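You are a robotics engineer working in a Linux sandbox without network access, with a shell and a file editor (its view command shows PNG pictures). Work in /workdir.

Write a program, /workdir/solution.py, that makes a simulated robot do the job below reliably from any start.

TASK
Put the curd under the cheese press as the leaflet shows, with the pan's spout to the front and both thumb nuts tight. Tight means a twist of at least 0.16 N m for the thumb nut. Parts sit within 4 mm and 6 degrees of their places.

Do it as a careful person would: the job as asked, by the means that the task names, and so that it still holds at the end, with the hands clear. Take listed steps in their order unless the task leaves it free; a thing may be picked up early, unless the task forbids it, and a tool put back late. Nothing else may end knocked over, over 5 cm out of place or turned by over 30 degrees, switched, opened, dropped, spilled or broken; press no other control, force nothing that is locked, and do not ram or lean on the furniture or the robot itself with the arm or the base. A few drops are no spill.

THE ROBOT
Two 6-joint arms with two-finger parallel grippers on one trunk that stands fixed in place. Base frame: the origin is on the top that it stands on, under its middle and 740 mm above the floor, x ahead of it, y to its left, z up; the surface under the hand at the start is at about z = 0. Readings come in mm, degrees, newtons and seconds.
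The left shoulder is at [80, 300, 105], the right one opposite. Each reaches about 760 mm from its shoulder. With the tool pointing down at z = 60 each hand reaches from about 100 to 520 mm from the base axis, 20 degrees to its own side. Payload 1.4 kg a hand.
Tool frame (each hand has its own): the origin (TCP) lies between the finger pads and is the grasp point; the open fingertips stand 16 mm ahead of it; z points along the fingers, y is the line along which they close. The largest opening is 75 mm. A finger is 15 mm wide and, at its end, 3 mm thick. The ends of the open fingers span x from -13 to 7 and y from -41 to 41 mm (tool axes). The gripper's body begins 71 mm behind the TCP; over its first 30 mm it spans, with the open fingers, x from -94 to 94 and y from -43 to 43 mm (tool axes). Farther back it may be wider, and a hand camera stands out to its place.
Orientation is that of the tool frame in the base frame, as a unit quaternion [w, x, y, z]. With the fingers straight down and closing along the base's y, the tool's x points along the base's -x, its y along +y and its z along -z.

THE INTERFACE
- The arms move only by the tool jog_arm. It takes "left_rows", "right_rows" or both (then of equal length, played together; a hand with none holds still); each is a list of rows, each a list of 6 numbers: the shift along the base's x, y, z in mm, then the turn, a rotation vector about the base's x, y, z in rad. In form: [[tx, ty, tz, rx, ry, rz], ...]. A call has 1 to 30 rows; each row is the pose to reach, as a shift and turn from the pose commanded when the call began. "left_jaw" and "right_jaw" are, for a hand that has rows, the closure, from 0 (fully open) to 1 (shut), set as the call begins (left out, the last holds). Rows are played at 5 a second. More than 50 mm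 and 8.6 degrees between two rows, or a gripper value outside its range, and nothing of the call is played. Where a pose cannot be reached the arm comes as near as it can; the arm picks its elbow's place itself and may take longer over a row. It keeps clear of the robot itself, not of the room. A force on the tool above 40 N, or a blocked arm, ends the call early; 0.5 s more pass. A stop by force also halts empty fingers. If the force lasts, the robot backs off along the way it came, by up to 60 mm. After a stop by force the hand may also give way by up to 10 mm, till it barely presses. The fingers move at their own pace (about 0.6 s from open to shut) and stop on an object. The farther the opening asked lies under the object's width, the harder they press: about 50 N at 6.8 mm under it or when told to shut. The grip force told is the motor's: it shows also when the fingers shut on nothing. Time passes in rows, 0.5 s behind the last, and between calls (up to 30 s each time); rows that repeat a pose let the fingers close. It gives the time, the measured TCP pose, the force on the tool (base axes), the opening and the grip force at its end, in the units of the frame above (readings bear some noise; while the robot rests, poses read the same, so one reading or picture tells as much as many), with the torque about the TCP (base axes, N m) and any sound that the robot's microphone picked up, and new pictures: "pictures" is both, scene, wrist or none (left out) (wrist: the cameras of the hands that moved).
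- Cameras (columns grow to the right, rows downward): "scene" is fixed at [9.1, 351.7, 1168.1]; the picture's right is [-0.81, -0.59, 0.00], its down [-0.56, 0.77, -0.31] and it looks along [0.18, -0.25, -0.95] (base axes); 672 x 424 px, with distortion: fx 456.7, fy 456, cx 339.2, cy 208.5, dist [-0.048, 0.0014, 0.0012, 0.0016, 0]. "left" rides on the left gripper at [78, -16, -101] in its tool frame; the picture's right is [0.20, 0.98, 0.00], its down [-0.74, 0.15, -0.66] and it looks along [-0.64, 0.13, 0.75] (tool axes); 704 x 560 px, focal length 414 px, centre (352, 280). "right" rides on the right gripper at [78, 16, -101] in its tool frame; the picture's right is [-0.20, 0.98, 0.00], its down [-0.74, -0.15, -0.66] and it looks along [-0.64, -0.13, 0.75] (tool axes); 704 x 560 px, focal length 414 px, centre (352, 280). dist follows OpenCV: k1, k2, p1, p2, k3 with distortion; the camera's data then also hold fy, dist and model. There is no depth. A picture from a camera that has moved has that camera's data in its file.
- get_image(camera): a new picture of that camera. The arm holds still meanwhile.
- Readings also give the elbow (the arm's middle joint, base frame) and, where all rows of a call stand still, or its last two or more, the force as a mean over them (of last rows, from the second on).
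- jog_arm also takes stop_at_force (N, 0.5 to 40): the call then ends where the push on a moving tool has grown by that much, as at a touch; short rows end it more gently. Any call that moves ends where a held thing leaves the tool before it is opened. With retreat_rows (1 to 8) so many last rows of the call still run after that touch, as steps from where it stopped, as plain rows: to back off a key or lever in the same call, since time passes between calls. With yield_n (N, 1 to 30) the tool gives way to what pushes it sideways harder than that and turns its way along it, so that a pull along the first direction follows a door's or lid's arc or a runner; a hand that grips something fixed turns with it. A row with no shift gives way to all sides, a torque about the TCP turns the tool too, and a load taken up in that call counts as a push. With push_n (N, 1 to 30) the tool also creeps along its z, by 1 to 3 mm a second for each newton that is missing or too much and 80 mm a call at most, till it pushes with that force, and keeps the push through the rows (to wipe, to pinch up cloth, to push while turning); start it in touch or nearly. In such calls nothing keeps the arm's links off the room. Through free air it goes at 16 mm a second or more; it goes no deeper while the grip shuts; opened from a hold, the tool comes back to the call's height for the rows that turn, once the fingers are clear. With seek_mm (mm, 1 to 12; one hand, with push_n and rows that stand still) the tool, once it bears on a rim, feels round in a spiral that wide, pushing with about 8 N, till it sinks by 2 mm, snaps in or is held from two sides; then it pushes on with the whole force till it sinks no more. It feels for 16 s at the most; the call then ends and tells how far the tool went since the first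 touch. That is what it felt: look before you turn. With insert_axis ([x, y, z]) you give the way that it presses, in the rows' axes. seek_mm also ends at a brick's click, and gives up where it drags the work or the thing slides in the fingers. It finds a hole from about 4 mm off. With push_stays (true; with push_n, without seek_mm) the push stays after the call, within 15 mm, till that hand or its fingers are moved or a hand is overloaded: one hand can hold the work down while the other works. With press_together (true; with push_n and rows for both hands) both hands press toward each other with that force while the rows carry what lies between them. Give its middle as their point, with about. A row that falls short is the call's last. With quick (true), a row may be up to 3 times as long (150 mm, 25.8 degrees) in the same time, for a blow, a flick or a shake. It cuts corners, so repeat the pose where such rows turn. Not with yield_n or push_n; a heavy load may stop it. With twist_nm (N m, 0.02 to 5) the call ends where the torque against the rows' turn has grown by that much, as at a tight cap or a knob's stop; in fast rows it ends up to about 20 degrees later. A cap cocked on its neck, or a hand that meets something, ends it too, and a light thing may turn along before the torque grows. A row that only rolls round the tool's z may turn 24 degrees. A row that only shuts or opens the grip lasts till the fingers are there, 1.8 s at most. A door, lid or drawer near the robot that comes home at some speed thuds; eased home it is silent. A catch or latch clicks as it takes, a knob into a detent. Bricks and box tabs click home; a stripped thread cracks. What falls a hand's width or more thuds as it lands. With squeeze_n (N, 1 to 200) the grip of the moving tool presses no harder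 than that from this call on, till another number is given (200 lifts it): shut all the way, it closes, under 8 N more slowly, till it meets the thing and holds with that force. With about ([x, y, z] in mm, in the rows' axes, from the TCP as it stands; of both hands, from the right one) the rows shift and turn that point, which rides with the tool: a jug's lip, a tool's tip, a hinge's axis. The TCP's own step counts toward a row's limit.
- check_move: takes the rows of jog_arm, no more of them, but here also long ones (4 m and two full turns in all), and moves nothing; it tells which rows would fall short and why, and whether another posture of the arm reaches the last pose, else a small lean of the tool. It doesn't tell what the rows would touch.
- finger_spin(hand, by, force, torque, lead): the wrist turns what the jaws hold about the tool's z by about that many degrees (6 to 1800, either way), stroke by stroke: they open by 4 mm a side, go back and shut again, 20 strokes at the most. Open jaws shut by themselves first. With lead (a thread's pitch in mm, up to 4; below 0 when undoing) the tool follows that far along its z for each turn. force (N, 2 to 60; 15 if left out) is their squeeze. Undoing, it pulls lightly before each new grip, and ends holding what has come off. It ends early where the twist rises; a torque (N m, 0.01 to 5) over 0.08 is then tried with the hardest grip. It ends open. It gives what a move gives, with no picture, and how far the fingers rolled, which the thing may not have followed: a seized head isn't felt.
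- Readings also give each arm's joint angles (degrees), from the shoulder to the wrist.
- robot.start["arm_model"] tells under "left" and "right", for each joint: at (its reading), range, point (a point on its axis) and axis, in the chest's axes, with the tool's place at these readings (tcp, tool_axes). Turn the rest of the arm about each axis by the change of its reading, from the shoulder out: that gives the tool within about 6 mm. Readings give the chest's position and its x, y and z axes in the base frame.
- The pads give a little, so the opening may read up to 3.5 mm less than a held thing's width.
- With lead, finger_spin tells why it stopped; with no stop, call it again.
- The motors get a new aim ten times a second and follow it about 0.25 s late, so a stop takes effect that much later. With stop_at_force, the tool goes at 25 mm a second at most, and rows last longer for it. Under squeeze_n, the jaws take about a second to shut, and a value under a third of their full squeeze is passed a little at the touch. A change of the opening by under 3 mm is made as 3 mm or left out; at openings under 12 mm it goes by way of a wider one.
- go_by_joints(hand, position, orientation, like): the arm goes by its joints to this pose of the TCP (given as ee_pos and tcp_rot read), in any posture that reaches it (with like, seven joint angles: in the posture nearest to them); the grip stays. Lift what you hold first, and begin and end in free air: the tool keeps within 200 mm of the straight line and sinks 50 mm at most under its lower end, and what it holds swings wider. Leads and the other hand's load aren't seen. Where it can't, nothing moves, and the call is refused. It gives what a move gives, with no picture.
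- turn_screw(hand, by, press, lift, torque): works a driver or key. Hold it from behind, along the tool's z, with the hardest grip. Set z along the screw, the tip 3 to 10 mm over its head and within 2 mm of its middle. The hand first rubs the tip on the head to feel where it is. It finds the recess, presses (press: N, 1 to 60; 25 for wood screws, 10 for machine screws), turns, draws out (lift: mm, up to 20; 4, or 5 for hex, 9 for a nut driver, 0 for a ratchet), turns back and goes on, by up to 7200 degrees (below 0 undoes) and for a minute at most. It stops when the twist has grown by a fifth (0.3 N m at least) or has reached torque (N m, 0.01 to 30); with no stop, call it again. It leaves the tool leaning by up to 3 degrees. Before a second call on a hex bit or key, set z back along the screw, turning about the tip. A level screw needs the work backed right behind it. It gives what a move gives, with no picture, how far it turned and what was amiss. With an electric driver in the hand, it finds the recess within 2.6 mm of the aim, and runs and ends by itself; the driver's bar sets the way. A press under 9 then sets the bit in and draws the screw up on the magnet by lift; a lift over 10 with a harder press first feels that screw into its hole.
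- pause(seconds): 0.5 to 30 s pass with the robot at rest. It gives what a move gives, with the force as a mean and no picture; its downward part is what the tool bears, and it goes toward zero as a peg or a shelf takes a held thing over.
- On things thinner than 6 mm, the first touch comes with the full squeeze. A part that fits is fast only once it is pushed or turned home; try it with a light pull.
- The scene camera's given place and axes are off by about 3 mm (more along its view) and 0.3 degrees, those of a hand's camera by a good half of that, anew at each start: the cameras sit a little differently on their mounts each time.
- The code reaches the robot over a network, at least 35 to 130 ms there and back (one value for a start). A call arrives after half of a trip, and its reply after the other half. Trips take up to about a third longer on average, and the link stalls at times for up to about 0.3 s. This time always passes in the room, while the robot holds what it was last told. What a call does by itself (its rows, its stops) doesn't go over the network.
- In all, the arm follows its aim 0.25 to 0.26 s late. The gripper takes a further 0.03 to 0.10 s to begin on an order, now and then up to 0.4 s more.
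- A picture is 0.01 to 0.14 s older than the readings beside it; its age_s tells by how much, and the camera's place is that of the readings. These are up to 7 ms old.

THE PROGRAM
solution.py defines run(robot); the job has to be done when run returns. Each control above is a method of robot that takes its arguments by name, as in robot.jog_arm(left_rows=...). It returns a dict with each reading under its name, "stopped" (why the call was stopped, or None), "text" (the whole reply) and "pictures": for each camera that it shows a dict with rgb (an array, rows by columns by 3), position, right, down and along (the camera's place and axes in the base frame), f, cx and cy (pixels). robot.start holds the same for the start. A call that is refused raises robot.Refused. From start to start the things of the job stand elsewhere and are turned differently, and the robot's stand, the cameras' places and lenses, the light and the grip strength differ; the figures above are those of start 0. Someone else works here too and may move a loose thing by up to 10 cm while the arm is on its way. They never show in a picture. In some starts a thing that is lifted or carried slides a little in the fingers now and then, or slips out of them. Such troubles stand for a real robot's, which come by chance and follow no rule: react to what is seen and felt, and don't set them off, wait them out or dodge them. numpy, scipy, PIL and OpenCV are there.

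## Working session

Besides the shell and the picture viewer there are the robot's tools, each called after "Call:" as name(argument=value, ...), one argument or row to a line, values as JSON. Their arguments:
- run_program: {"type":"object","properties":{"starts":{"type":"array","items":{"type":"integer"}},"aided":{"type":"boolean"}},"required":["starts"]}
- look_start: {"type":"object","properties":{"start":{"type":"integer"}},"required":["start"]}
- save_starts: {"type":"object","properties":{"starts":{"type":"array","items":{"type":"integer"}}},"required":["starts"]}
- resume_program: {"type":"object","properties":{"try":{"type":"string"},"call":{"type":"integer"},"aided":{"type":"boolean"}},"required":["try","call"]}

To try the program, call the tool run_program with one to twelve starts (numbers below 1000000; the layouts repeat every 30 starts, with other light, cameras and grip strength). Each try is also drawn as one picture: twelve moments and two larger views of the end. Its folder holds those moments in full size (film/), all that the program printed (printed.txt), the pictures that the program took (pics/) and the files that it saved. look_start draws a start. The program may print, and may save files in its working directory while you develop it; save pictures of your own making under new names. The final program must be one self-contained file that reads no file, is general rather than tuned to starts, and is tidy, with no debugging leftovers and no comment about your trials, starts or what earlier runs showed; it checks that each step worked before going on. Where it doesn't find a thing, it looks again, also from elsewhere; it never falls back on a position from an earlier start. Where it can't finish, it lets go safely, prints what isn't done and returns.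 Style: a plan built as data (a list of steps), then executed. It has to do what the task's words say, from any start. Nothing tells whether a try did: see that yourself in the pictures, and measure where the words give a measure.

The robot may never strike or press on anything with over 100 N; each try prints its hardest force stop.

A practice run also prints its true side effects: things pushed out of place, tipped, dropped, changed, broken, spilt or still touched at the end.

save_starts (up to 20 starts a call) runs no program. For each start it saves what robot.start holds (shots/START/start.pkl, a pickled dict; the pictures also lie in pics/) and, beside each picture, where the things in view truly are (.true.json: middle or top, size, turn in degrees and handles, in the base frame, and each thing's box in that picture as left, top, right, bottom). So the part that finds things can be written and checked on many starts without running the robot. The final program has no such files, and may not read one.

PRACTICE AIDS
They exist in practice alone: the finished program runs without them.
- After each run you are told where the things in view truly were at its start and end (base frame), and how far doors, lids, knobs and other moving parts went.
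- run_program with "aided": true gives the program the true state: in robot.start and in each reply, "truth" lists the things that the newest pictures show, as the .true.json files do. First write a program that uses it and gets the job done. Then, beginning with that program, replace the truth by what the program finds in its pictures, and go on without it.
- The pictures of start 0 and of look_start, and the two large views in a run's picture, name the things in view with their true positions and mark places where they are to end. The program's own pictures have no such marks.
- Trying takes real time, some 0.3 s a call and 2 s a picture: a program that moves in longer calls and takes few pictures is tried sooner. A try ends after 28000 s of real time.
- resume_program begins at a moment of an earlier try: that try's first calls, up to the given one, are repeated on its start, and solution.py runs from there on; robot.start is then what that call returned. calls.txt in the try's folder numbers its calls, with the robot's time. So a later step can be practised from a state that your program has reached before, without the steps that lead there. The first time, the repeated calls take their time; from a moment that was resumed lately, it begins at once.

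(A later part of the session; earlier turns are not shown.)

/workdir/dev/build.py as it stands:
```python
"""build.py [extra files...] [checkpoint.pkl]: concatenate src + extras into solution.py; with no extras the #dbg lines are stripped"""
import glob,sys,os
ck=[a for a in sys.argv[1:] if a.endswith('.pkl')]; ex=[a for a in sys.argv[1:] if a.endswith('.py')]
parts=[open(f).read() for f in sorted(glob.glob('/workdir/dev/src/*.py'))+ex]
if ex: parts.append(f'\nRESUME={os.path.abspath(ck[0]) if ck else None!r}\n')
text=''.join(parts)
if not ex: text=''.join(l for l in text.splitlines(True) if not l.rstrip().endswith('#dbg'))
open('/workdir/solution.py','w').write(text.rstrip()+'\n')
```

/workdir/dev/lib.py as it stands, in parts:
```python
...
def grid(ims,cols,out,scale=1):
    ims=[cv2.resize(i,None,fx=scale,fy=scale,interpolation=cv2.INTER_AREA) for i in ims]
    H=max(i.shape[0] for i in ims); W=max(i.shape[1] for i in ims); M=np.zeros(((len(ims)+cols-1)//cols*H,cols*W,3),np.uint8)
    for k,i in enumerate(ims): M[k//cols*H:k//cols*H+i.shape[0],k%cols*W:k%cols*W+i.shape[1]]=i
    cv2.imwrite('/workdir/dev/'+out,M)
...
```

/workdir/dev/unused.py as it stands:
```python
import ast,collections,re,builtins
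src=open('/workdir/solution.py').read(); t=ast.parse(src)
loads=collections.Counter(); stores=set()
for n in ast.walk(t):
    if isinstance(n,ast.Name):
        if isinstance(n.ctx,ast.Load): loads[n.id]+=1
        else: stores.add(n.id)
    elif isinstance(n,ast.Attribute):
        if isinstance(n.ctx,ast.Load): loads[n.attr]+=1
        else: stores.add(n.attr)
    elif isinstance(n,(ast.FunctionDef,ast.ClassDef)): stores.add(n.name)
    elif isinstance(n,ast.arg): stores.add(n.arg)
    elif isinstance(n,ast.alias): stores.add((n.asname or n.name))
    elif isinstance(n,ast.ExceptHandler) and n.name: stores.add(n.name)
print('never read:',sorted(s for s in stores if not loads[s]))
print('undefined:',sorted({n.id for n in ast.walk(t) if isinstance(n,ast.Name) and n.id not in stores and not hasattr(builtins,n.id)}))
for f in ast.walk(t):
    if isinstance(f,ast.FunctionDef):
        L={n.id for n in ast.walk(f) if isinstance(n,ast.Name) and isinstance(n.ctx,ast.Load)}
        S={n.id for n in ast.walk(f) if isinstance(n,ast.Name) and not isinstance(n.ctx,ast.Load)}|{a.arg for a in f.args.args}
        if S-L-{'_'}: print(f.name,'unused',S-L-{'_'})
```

```bash
cd /workdir/dev; python build.py; python unused.py; awk 'length>120{print FILENAME": "FNR}' ../solution.py; grep -n -e dbg -e 'checkpoint' -e 'tell(' -e 'debug' -e 'open(' -e pickle ../solution.py; grep -n 'print(' ../solution.py; python -m pyflakes ../solution.py 2>&1 | head; wc -l ../solution.py; cp ../solution.py final_046.py; rm -rf src_c10; cp -r src src_c10
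```

```text
never read: ['_']
undefined: []
1698:                print(f"Trouble while freeing the hands: {trouble}.")
2022:            print(f"Trouble while trying to {step.text}: {trouble}.")
2031:            print("Not done: " + "; ".join(left.text for left in PLAN[number:]) + ".")
2033:    print("The curd is under the press and both thumb nuts are tight.")
python3.13: No module named pyflakes
2033 ../solution.py
```

Call:
run_program(
  starts=[1027,1028,1033,1034,1035,1036],
)

```text
start 1027: the program ran to its end; ended at 1233 s after 510 calls; force stops 0; side effects: none; picture: runs/046_start1027/film.png
truly, at the start (base frame, mm): whey pan middle [169.0, 85.0, 10.0], turned -56.0 degrees; curd mould middle [259.0, -367.0, 41.0], turned -158.0 degrees; wooden follower middle [418.0, -331.0, 32.0], turned -17.0 degrees; cross bar middle [412.0, 181.0, 10.0], turned 106.0 degrees; coil spring middle [456.0, -413.0, 15.0], turned 167.0 degrees; coil spring middle [208.0, -451.0, 15.0], turned -178.0 degrees; thumb nut middle [162.0, 228.0, 7.0], turned 124.0 degrees; thumb nut middle [256.0, 221.0, 7.0], turned 94.0 degrees; leaflet middle [600.0, -165.0, 133.0], turned -89.0 degrees
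truly, at the end (base frame, mm): whey pan middle [282.0, -120.0, 32.0], turned -90.0 degrees; curd mould middle [294.0, -120.0, 67.0], turned -70.0 degrees; wooden follower middle [294.0, -120.0, 113.0], turned -3.0 degrees; cross bar middle [295.0, -121.0, 141.0], turned 90.0 degrees; coil spring middle [294.0, -215.0, 166.0], turned -177.0 degrees; coil spring middle [294.0, -26.0, 166.0], turned -44.0 degrees; thumb nut middle [295.0, -25.0, 189.0], turned 124.0 degrees; thumb nut middle [295.0, -215.0, 189.0], turned 98.0 degrees; leaflet middle [600.0, -165.0, 133.0], turned -89.0 degrees
The curd is under the press and both thumb nuts are tight.

start 1028: the program ran to its end; ended at 1442 s after 660 calls; force stops 0; side effects: none; picture: runs/046_start1028/film.png
truly, at the start (base frame, mm): whey pan middle [234.0, 299.0, 10.0], turned -112.0 degrees; curd mould middle [265.0, -201.0, 41.0], turned 62.0 degrees; wooden follower middle [429.0, -389.0, 32.0], turned -146.0 degrees; cross bar middle [446.0, 357.0, 10.0], turned 84.0 degrees; coil spring middle [66.0, -172.0, 15.0], turned -57.0 degrees; coil spring middle [319.0, -365.0, 15.0], turned 3.0 degrees; thumb nut middle [337.0, 461.0, 7.0], turned 17.0 degrees; thumb nut middle [374.0, 317.0, 7.0], turned 80.0 degrees; leaflet middle [513.0, -28.0, 133.0], turned -95.0 degrees
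truly, at the end (base frame, mm): whey pan middle [231.0, 31.0, 32.0], turned -90.0 degrees; curd mould middle [244.0, 31.0, 67.0], turned 123.0 degrees; wooden follower middle [244.0, 30.0, 113.0], turned -56.0 degrees; cross bar middle [245.0, 29.0, 141.0], turned -90.0 degrees; coil spring middle [244.0, 125.0, 166.0], turned -148.0 degrees; coil spring middle [245.0, -65.0, 166.0], turned 92.0 degrees; thumb nut middle [245.0, -65.0, 189.0], turned -25.0 degrees; thumb nut middle [245.0, 125.0, 189.0], turned 92.0 degrees; leaflet middle [513.0, -28.0, 133.0], turned -95.0 degrees
Trouble while trying to set the pan on the base, its spout to the front: the pan is not where it was.
Trouble while trying to put the left spring on: the right arm was stopped: it came as near as it can.
The curd is under the press and both thumb nuts are tight.

start 1033: the program ran to its end; ended at 1374 s after 702 calls; force stops 0; side effects: none; picture: runs/046_start1033/film.png
truly, at the start (base frame, mm): whey pan middle [261.0, 150.0, 10.0], turned -88.0 degrees; curd mould middle [269.0, -352.0, 41.0], turned -27.0 degrees; wooden follower middle [347.0, -489.0, 32.0], turned -12.0 degrees; cross bar middle [417.0, 237.0, 10.0], turned 114.0 degrees; coil spring middle [119.0, -49.0, 15.0], turned -13.0 degrees; coil spring middle [95.0, -411.0, 15.0], turned 137.0 degrees; thumb nut middle [226.0, 305.0, 7.0], turned -13.0 degrees; thumb nut middle [297.0, 316.0, 7.0], turned 119.0 degrees; leaflet middle [607.0, -117.0, 133.0], turned -88.0 degrees
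truly, at the end (base frame, mm): whey pan middle [231.0, -70.0, 32.0], turned -90.0 degrees; curd mould middle [243.0, -69.0, 67.0], turned 65.0 degrees; wooden follower middle [244.0, -70.0, 113.0], turned 33.0 degrees; cross bar middle [245.0, -70.0, 141.0], turned 90.0 degrees; coil spring middle [245.0, -164.0, 166.0], turned -44.0 degrees; coil spring middle [244.0, 25.0, 166.0], turned -5.0 degrees; thumb nut middle [245.0, -165.0, 189.0], turned -1.0 degrees; thumb nut middle [245.0, 25.0, 189.0], turned 101.0 degrees; leaflet middle [607.0, -117.0, 133.0], turned -88.0 degrees
Trouble while trying to put the left spring on: the right arm was stopped: it came as near as it can.
The curd is under the press and both thumb nuts are tight.

start 1034: the program ran to its end; ended at 1428 s after 812 calls; force stops 0; side effects: none; picture: runs/046_start1034/film.png
truly, at the start (base frame, mm): whey pan middle [235.0, 215.0, 10.0], turned -88.0 degrees; curd mould middle [224.0, -362.0, 41.0], turned 24.0 degrees; wooden follower middle [186.0, -209.0, 32.0], turned -7.0 degrees; cross bar middle [430.0, 224.0, 10.0], turned 90.0 degrees; coil spring middle [410.0, -204.0, 15.0], turned 42.0 degrees; coil spring middle [391.0, -369.0, 15.0], turned 46.0 degrees; thumb nut middle [234.0, 385.0, 7.0], turned 65.0 degrees; thumb nut middle [369.0, 270.0, 7.0], turned 175.0 degrees; leaflet middle [665.0, -40.0, 133.0], turned -91.0 degrees
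truly, at the end (base frame, mm): whey pan middle [281.0, -19.0, 32.0], turned -90.0 degrees; curd mould middle [294.0, -18.0, 67.0], turned 143.0 degrees; wooden follower middle [295.0, -20.0, 113.0], turned -7.0 degrees; cross bar middle [295.0, -19.0, 141.0], turned 90.0 degrees; coil spring middle [295.0, 75.0, 166.0], turned 120.0 degrees; coil spring middle [295.0, -114.0, 166.0], turned 105.0 degrees; thumb nut middle [295.0, -115.0, 189.0], turned -11.0 degrees; thumb nut middle [295.0, 75.0, 189.0], turned 133.0 degrees
Trouble while trying to put the left spring on: the spring is not where it was.
Trouble while trying to start the right thumb nut: the nut has slipped out of the fingers.
The curd is under the press and both thumb nuts are tight.

start 1035: the program ran to its end; ended at 1361 s after 554 calls; force stops 0; side effects: none; picture: runs/046_start1035/film.png
truly, at the start (base frame, mm): whey pan middle [184.0, 118.0, 10.0], turned -96.0 degrees; curd mould middle [162.0, -175.0, 41.0], turned 96.0 degrees; wooden follower middle [413.0, -556.0, 32.0], turned 34.0 degrees; cross bar middle [441.0, -254.0, 10.0], turned -84.0 degrees; coil spring middle [389.0, -369.0, 15.0], turned -2.0 degrees; coil spring middle [212.0, -317.0, 15.0], turned 72.0 degrees; thumb nut middle [254.0, 250.0, 7.0], turned 124.0 degrees; thumb nut middle [442.0, 287.0, 7.0], turned 92.0 degrees; leaflet middle [618.0, -230.0, 133.0], turned -93.0 degrees
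truly, at the end (base frame, mm): whey pan middle [281.0, -120.0, 32.0], turned -90.0 degrees; curd mould middle [293.0, -120.0, 67.0], turned 109.0 degrees; wooden follower middle [294.0, -120.0, 113.0], turned 79.0 degrees; cross bar middle [295.0, -121.0, 141.0], turned -90.0 degrees; coil spring middle [295.0, -214.0, 166.0], turned 12.0 degrees; coil spring middle [294.0, -25.0, 166.0], turned 174.0 degrees; thumb nut middle [295.0, -215.0, 189.0], turned 121.0 degrees; thumb nut middle [295.0, -25.0, 189.0], turned 96.0 degrees; leaflet middle [618.0, -230.0, 133.0], turned -93.0 degrees
Trouble while trying to set the pan on the base, its spout to the front: the pan is not where it was.
The curd is under the press and both thumb nuts are tight.

start 1036: the program ran to its end; ended at 1634 s after 790 calls; force stops 0; side effects: none; picture: runs/046_start1036/film.png
truly, at the start (base frame, mm): whey pan middle [252.0, 214.0, 10.0], turned 83.0 degrees; curd mould middle [208.0, -487.0, 41.0], turned 45.0 degrees; wooden follower middle [430.0, -201.0, 32.0], turned -147.0 degrees; cross bar middle [430.0, 248.0, 10.0], turned -86.0 degrees; coil spring middle [166.0, -154.0, 15.0], turned 136.0 degrees; coil spring middle [213.0, -379.0, 15.0], turned 129.0 degrees; thumb nut middle [244.0, 336.0, 7.0], turned 110.0 degrees; thumb nut middle [350.0, 378.0, 7.0], turned 103.0 degrees; leaflet middle [616.0, -43.0, 133.0], turned -89.0 degrees
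truly, at the end (base frame, mm): whey pan middle [282.0, -21.0, 32.0], turned -90.0 degrees; curd mould middle [295.0, -22.0, 67.0], turned 137.0 degrees; wooden follower middle [295.0, -21.0, 113.0], turned -86.0 degrees; cross bar middle [295.0, -21.0, 141.0], turned 90.0 degrees; coil spring middle [294.0, -115.0, 166.0], turned 137.0 degrees; coil spring middle [295.0, 75.0, 166.0], turned -109.0 degrees; thumb nut middle [295.0, 75.0, 189.0], turned 77.0 degrees; thumb nut middle [295.0, -115.0, 189.0], turned 147.0 degrees
Trouble while trying to stand the mould with the curd in the pan: the mould has slipped out of the fingers.
Trouble while trying to slide the cross bar down the rods: the bar has slipped out of the fingers.
Trouble while trying to put the right spring on: the spring has slid in the fingers.
Trouble while trying to start the right thumb nut: the way is out of the left arm's reach.
The curd is under the press and both thumb nuts are tight.
```

View /workdir/runs/046_start1036/film.png

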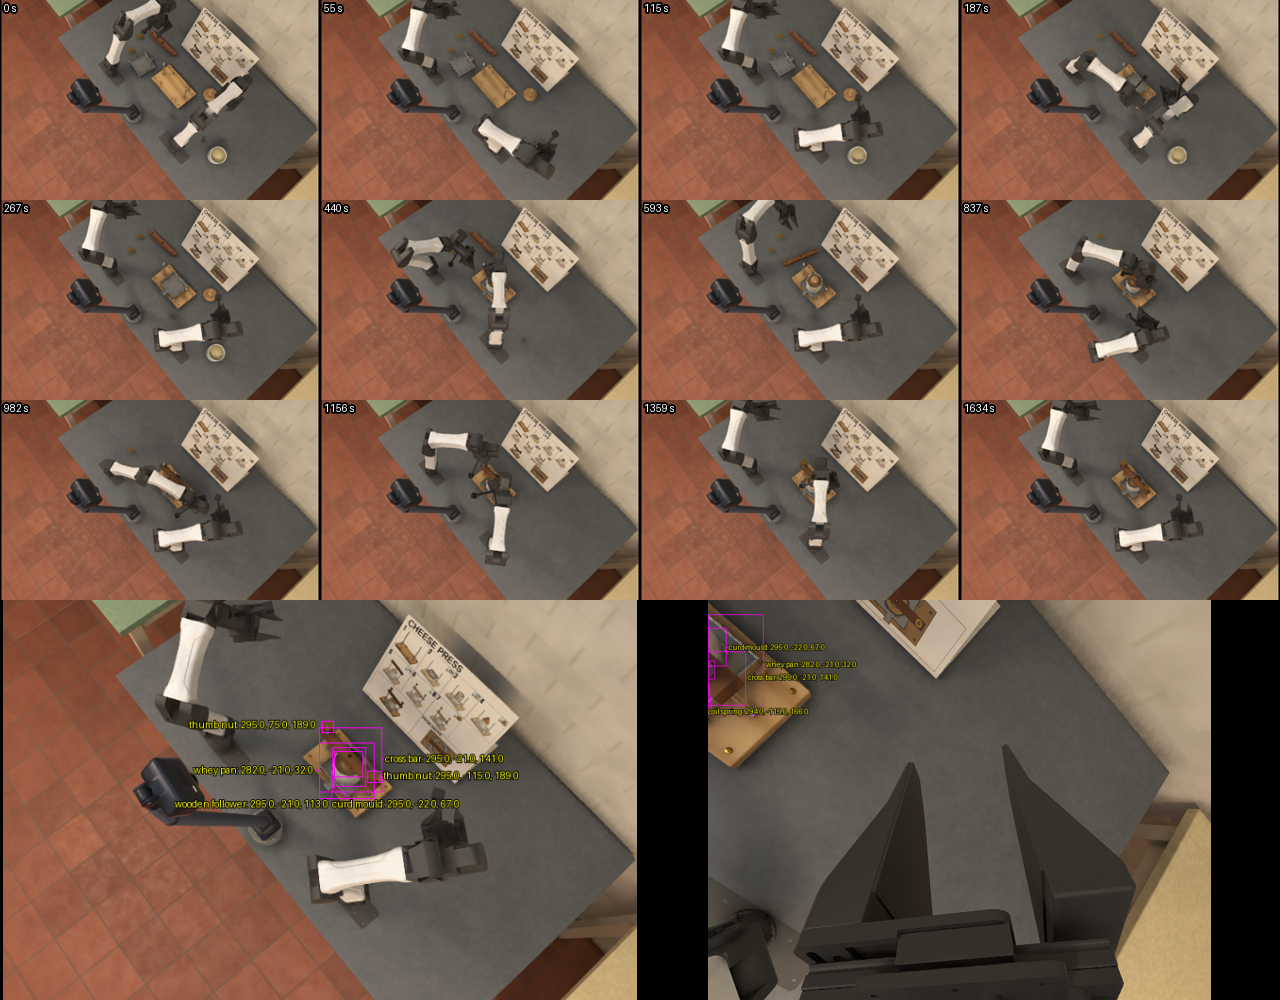

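```bash
cd /workdir/dev; cmp ../solution.py final_046.py && echo same; ls /workdir/runs | tail -8; ls /workdir/runs/046_start1036; tail -5 /workdir/runs/046_start1036/calls.txt | cut -c1-200
```

```text
same
044_start65
045_start65
046_start1027
046_start1028
046_start1033
046_start1034
046_start1035
046_start1036
calls.txt
film
film.png
pics
printed.txt
solution.py
786 1620.3 s jog_arm
787 1624.9 s jog_arm
788 1625.0 s get_image
789 1629.8 s jog_arm
790 1634.0 s jog_arm
```

Call:
run_program(
  starts=[1037,1038,1039,1040,1041,1042],
)

```text
start 1037: the program ran to its end; ended at 1197 s after 477 calls; force stops 0; side effects: none; picture: runs/047_start1037/film.png
truly, at the start (base frame, mm): whey pan middle [263.0, 310.0, 10.0], turned -63.0 degrees; curd mould middle [494.0, -276.0, 41.0], turned 98.0 degrees; wooden follower middle [94.0, -119.0, 32.0], turned -39.0 degrees; cross bar middle [463.0, 212.0, 10.0], turned -81.0 degrees; coil spring middle [401.0, 38.0, 15.0], turned -68.0 degrees; coil spring middle [295.0, -129.0, 15.0], turned 164.0 degrees; thumb nut middle [212.0, 510.0, 7.0], turned -165.0 degrees; thumb nut middle [405.0, 438.0, 7.0], turned 103.0 degrees; leaflet middle [644.0, 41.0, 133.0], turned -90.0 degrees
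truly, at the end (base frame, mm): whey pan middle [281.0, 81.0, 32.0], turned -90.0 degrees; curd mould middle [295.0, 81.0, 67.0], turned 173.0 degrees; wooden follower middle [295.0, 80.0, 113.0], turned -24.0 degrees; cross bar middle [295.0, 80.0, 141.0], turned -90.0 degrees; coil spring middle [295.0, -15.0, 166.0], turned -165.0 degrees; thumb nut middle [295.0, -15.0, 189.0], turned 135.0 degrees; thumb nut middle [295.0, 175.0, 189.0], turned 103.0 degrees
The curd is under the press and both thumb nuts are tight.

start 1038: the program ran to its end; ended at 1259 s after 540 calls; force stops 0; side effects: none; picture: runs/047_start1038/film.png
truly, at the start (base frame, mm): whey pan middle [313.0, 271.0, 10.0], turned -86.0 degrees; curd mould middle [305.0, -219.0, 41.0], turned 139.0 degrees; wooden follower middle [399.0, -378.0, 32.0], turned -3.0 degrees; cross bar middle [584.0, 343.0, 10.0], turned 57.0 degrees; coil spring middle [136.0, -185.0, 15.0], turned 148.0 degrees; coil spring middle [253.0, -340.0, 15.0], turned 172.0 degrees; thumb nut middle [226.0, 425.0, 7.0], turned -132.0 degrees; thumb nut middle [463.0, 437.0, 7.0], turned -126.0 degrees; leaflet middle [623.0, -13.0, 133.0], turned -100.0 degrees
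truly, at the end (base frame, mm): whey pan middle [281.0, 30.0, 32.0], turned -90.0 degrees; curd mould middle [293.0, 30.0, 67.0], turned -162.0 degrees; wooden follower middle [295.0, 30.0, 113.0], turned 87.0 degrees; cross bar middle [295.0, 30.0, 141.0], turned -90.0 degrees; coil spring middle [294.0, -65.0, 166.0], turned 163.0 degrees; coil spring middle [294.0, 124.0, 166.0], turned -53.0 degrees; thumb nut middle [295.0, 125.0, 189.0], turned -174.0 degrees; thumb nut middle [295.0, -65.0, 189.0], turned -144.0 degrees
The curd is under the press and both thumb nuts are tight.

start 1039: the program ran to its end; ended at 1209 s after 496 calls; force stops 0; side effects: none; picture: runs/047_start1039/film.png
truly, at the start (base frame, mm): whey pan middle [279.0, 124.0, 10.0], turned -113.0 degrees; curd mould middle [116.0, -476.0, 41.0], turned 152.0 degrees; wooden follower middle [407.0, -335.0, 32.0], turned -144.0 degrees; cross bar middle [484.0, 89.0, 10.0], turned -95.0 degrees; coil spring middle [419.0, -145.0, 15.0], turned -123.0 degrees; coil spring middle [254.0, -510.0, 15.0], turned 97.0 degrees; thumb nut middle [269.0, 250.0, 7.0], turned 121.0 degrees; thumb nut middle [375.0, 284.0, 7.0], turned 83.0 degrees; leaflet middle [609.0, -264.0, 133.0], turned -93.0 degrees
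truly, at the end (base frame, mm): whey pan middle [281.0, -120.0, 32.0], turned -90.0 degrees; curd mould middle [293.0, -120.0, 67.0], turned -42.0 degrees; wooden follower middle [294.0, -120.0, 113.0], turned -144.0 degrees; cross bar middle [294.0, -120.0, 141.0], turned -90.0 degrees; coil spring middle [295.0, -24.0, 166.0], turned -123.0 degrees; coil spring middle [295.0, -215.0, 166.0], turned 173.0 degrees; thumb nut middle [295.0, -215.0, 189.0], turned 118.0 degrees; thumb nut middle [295.0, -25.0, 189.0], turned 89.0 degrees; leaflet middle [609.0, -264.0, 133.0], turned -93.0 degrees
The curd is under the press and both thumb nuts are tight.

start 1040: the program ran to its end; ended at 1373 s after 586 calls; force stops 0; side effects: none; picture: runs/047_start1040/film.png
truly, at the start (base frame, mm): whey pan middle [204.0, 232.0, 10.0], turned -87.0 degrees; curd mould middle [177.0, -226.0, 41.0], turned 1.0 degrees; wooden follower middle [464.0, -389.0, 32.0], turned -140.0 degrees; cross bar middle [425.0, 264.0, 10.0], turned 70.0 degrees; coil spring middle [300.0, -250.0, 15.0], turned 104.0 degrees; coil spring middle [371.0, -215.0, 15.0], turned -16.0 degrees; thumb nut middle [330.0, 317.0, 7.0], turned 86.0 degrees; leaflet middle [661.0, 29.0, 133.0], turned -91.0 degrees
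truly, at the end (base frame, mm): whey pan middle [283.0, -21.0, 32.0], turned -90.0 degrees; curd mould middle [296.0, -21.0, 67.0], turned -13.0 degrees; wooden follower middle [296.0, -20.0, 113.0], turned -49.0 degrees; cross bar middle [295.0, -19.0, 141.0], turned -90.0 degrees; coil spring middle [295.0, 75.0, 166.0], turned 40.0 degrees; coil spring middle [296.0, -114.0, 166.0], turned 45.0 degrees; thumb nut middle [295.0, -115.0, 189.0], turned 60.0 degrees; thumb nut middle [295.0, 75.0, 189.0], turned 61.0 degrees
Trouble while trying to stand the mould with the curd in the pan: the mould has slipped out of the fingers.
Trouble while trying to put the left spring on: the spring has slipped out of the fingers.
The curd is under the press and both thumb nuts are tight.

start 1041: the program ran to its end; ended at 1363 s after 548 calls; force stops 0; side effects: none; picture: runs/047_start1041/film.png
truly, at the start (base frame, mm): whey pan middle [291.0, 336.0, 10.0], turned -106.0 degrees; curd mould middle [373.0, -258.0, 41.0], turned 18.0 degrees; wooden follower middle [163.0, -100.0, 32.0], turned -15.0 degrees; cross bar middle [247.0, 577.0, 10.0], turned -37.0 degrees; coil spring middle [263.0, -291.0, 15.0], turned -173.0 degrees; coil spring middle [373.0, -94.0, 15.0], turned -89.0 degrees; thumb nut middle [157.0, 459.0, 7.0], turned 99.0 degrees; thumb nut middle [393.0, 455.0, 7.0], turned 20.0 degrees; leaflet middle [597.0, 73.0, 133.0], turned -84.0 degrees
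truly, at the end (base frame, mm): whey pan middle [281.0, 80.0, 32.0], turned -90.0 degrees; curd mould middle [293.0, 81.0, 67.0], turned 93.0 degrees; wooden follower middle [294.0, 80.0, 113.0], turned 46.0 degrees; cross bar middle [294.0, 79.0, 141.0], turned 90.0 degrees; coil spring middle [295.0, 175.0, 166.0], turned -175.0 degrees; coil spring middle [296.0, -15.0, 166.0], turned -46.0 degrees; thumb nut middle [295.0, 175.0, 189.0], turned 34.0 degrees; thumb nut middle [295.0, -15.0, 189.0], turned -5.0 degrees
Trouble while trying to slide the cross bar down the rods: the bar has slid in the fingers.
The curd is under the press and both thumb nuts are tight.

start 1042: the program ran to its end; ended at 1232 s after 506 calls; force stops 0; side effects: none; picture: runs/047_start1042/film.png
truly, at the start (base frame, mm): whey pan middle [334.0, 209.0, 10.0], turned 88.0 degrees; curd mould middle [117.0, -48.0, 41.0], turned -86.0 degrees; wooden follower middle [282.0, -316.0, 32.0], turned -114.0 degrees; cross bar middle [477.0, -5.0, 10.0], turned 71.0 degrees; coil spring middle [403.0, -284.0, 15.0], turned 64.0 degrees; coil spring middle [43.0, -148.0, 15.0], turned 159.0 degrees; thumb nut middle [279.0, 367.0, 7.0], turned 71.0 degrees; thumb nut middle [364.0, 322.0, 7.0], turned 60.0 degrees; leaflet middle [654.0, -84.0, 133.0], turned -90.0 degrees
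truly, at the end (base frame, mm): whey pan middle [281.0, -21.0, 32.0], turned -90.0 degrees; curd mould middle [294.0, -21.0, 67.0], turned -87.0 degrees; wooden follower middle [294.0, -20.0, 113.0], turned -39.0 degrees; cross bar middle [295.0, -20.0, 141.0], turned 90.0 degrees; coil spring middle [295.0, -115.0, 166.0], turned 149.0 degrees; coil spring middle [294.0, 75.0, 166.0], turned -153.0 degrees; thumb nut middle [295.0, 75.0, 189.0], turned 57.0 degrees; thumb nut middle [295.0, -115.0, 189.0], turned 48.0 degrees
The curd is under the press and both thumb nuts are tight.
```

```bash
cd /workdir/dev; cmp ../solution.py final_046.py && echo same; cmp ../solution.py /workdir/runs/047_start1037/solution.py && echo same_as_run; python - <<'EOF'
from lib import *
d='/workdir/runs/047_start1037/pics/'
fs=sorted(glob.glob(d+'*.png'),key=lambda p:int(os.path.basename(p).split('_')[0]))[-6:]
print([os.path.basename(f) for f in fs])
grid([cv2.imread(f)[::-1,::-1] for f in fs],3,'v.png',0.7)
EOF
cat /workdir/runs/04[67]_*/printed.txt | grep Trouble | sed 's/.*: //' | sort | uniq -c
```

```text
same
same_as_run
['406_left.png', '457_left.png', '462_left.png', '508_left.png', '513_left.png', '529_left.png']
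      2 it came as near as it can.
      1 the bar has slid in the fingers.
      1 the bar has slipped out of the fingers.
      2 the mould has slipped out of the fingers.
      1 the nut has slipped out of the fingers.
      2 the pan is not where it was.
      1 the spring has slid in the fingers.
      1 the spring has slipped out of the fingers.
      1 the spring is not where it was.
      1 the way is out of the left arm's reach.
```

View /workdir/dev/v.png

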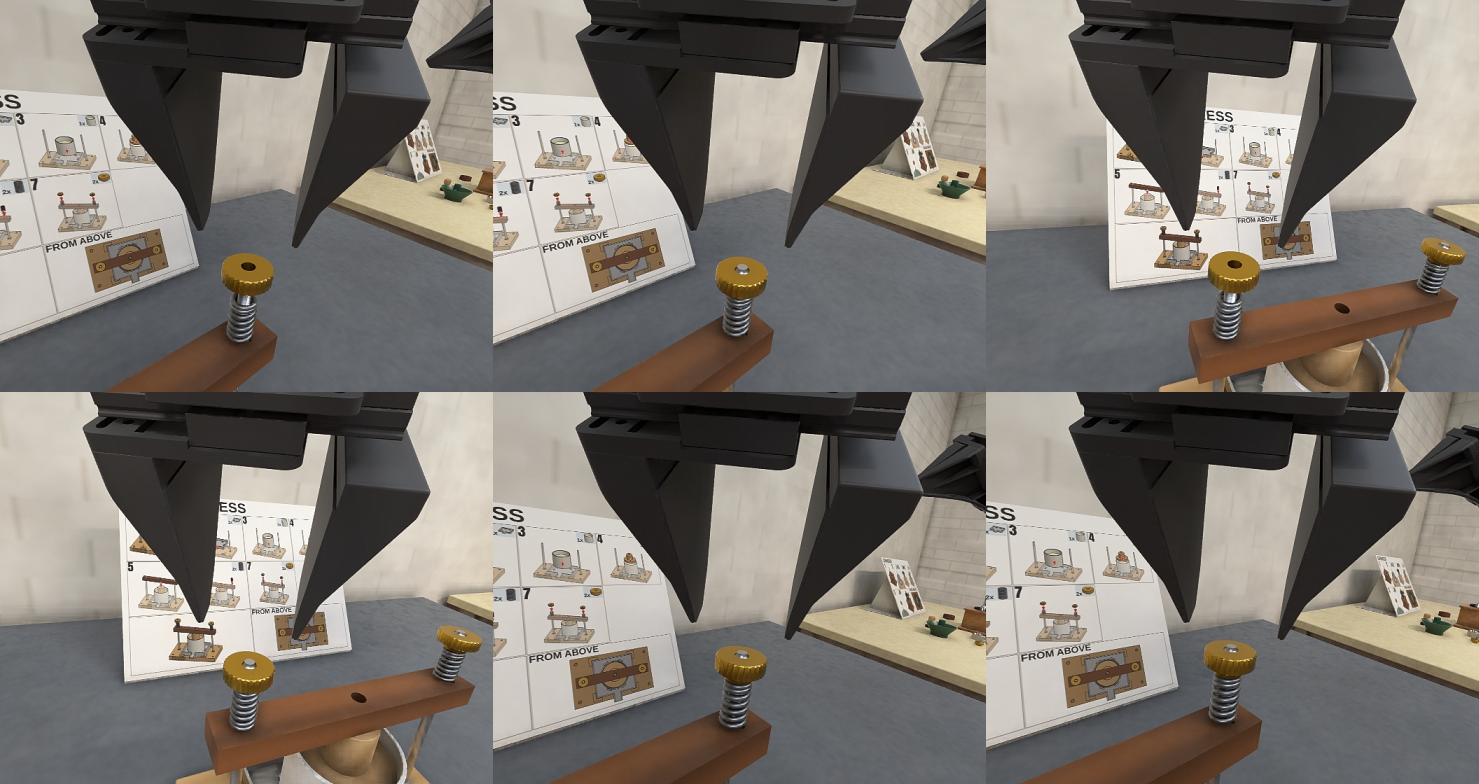

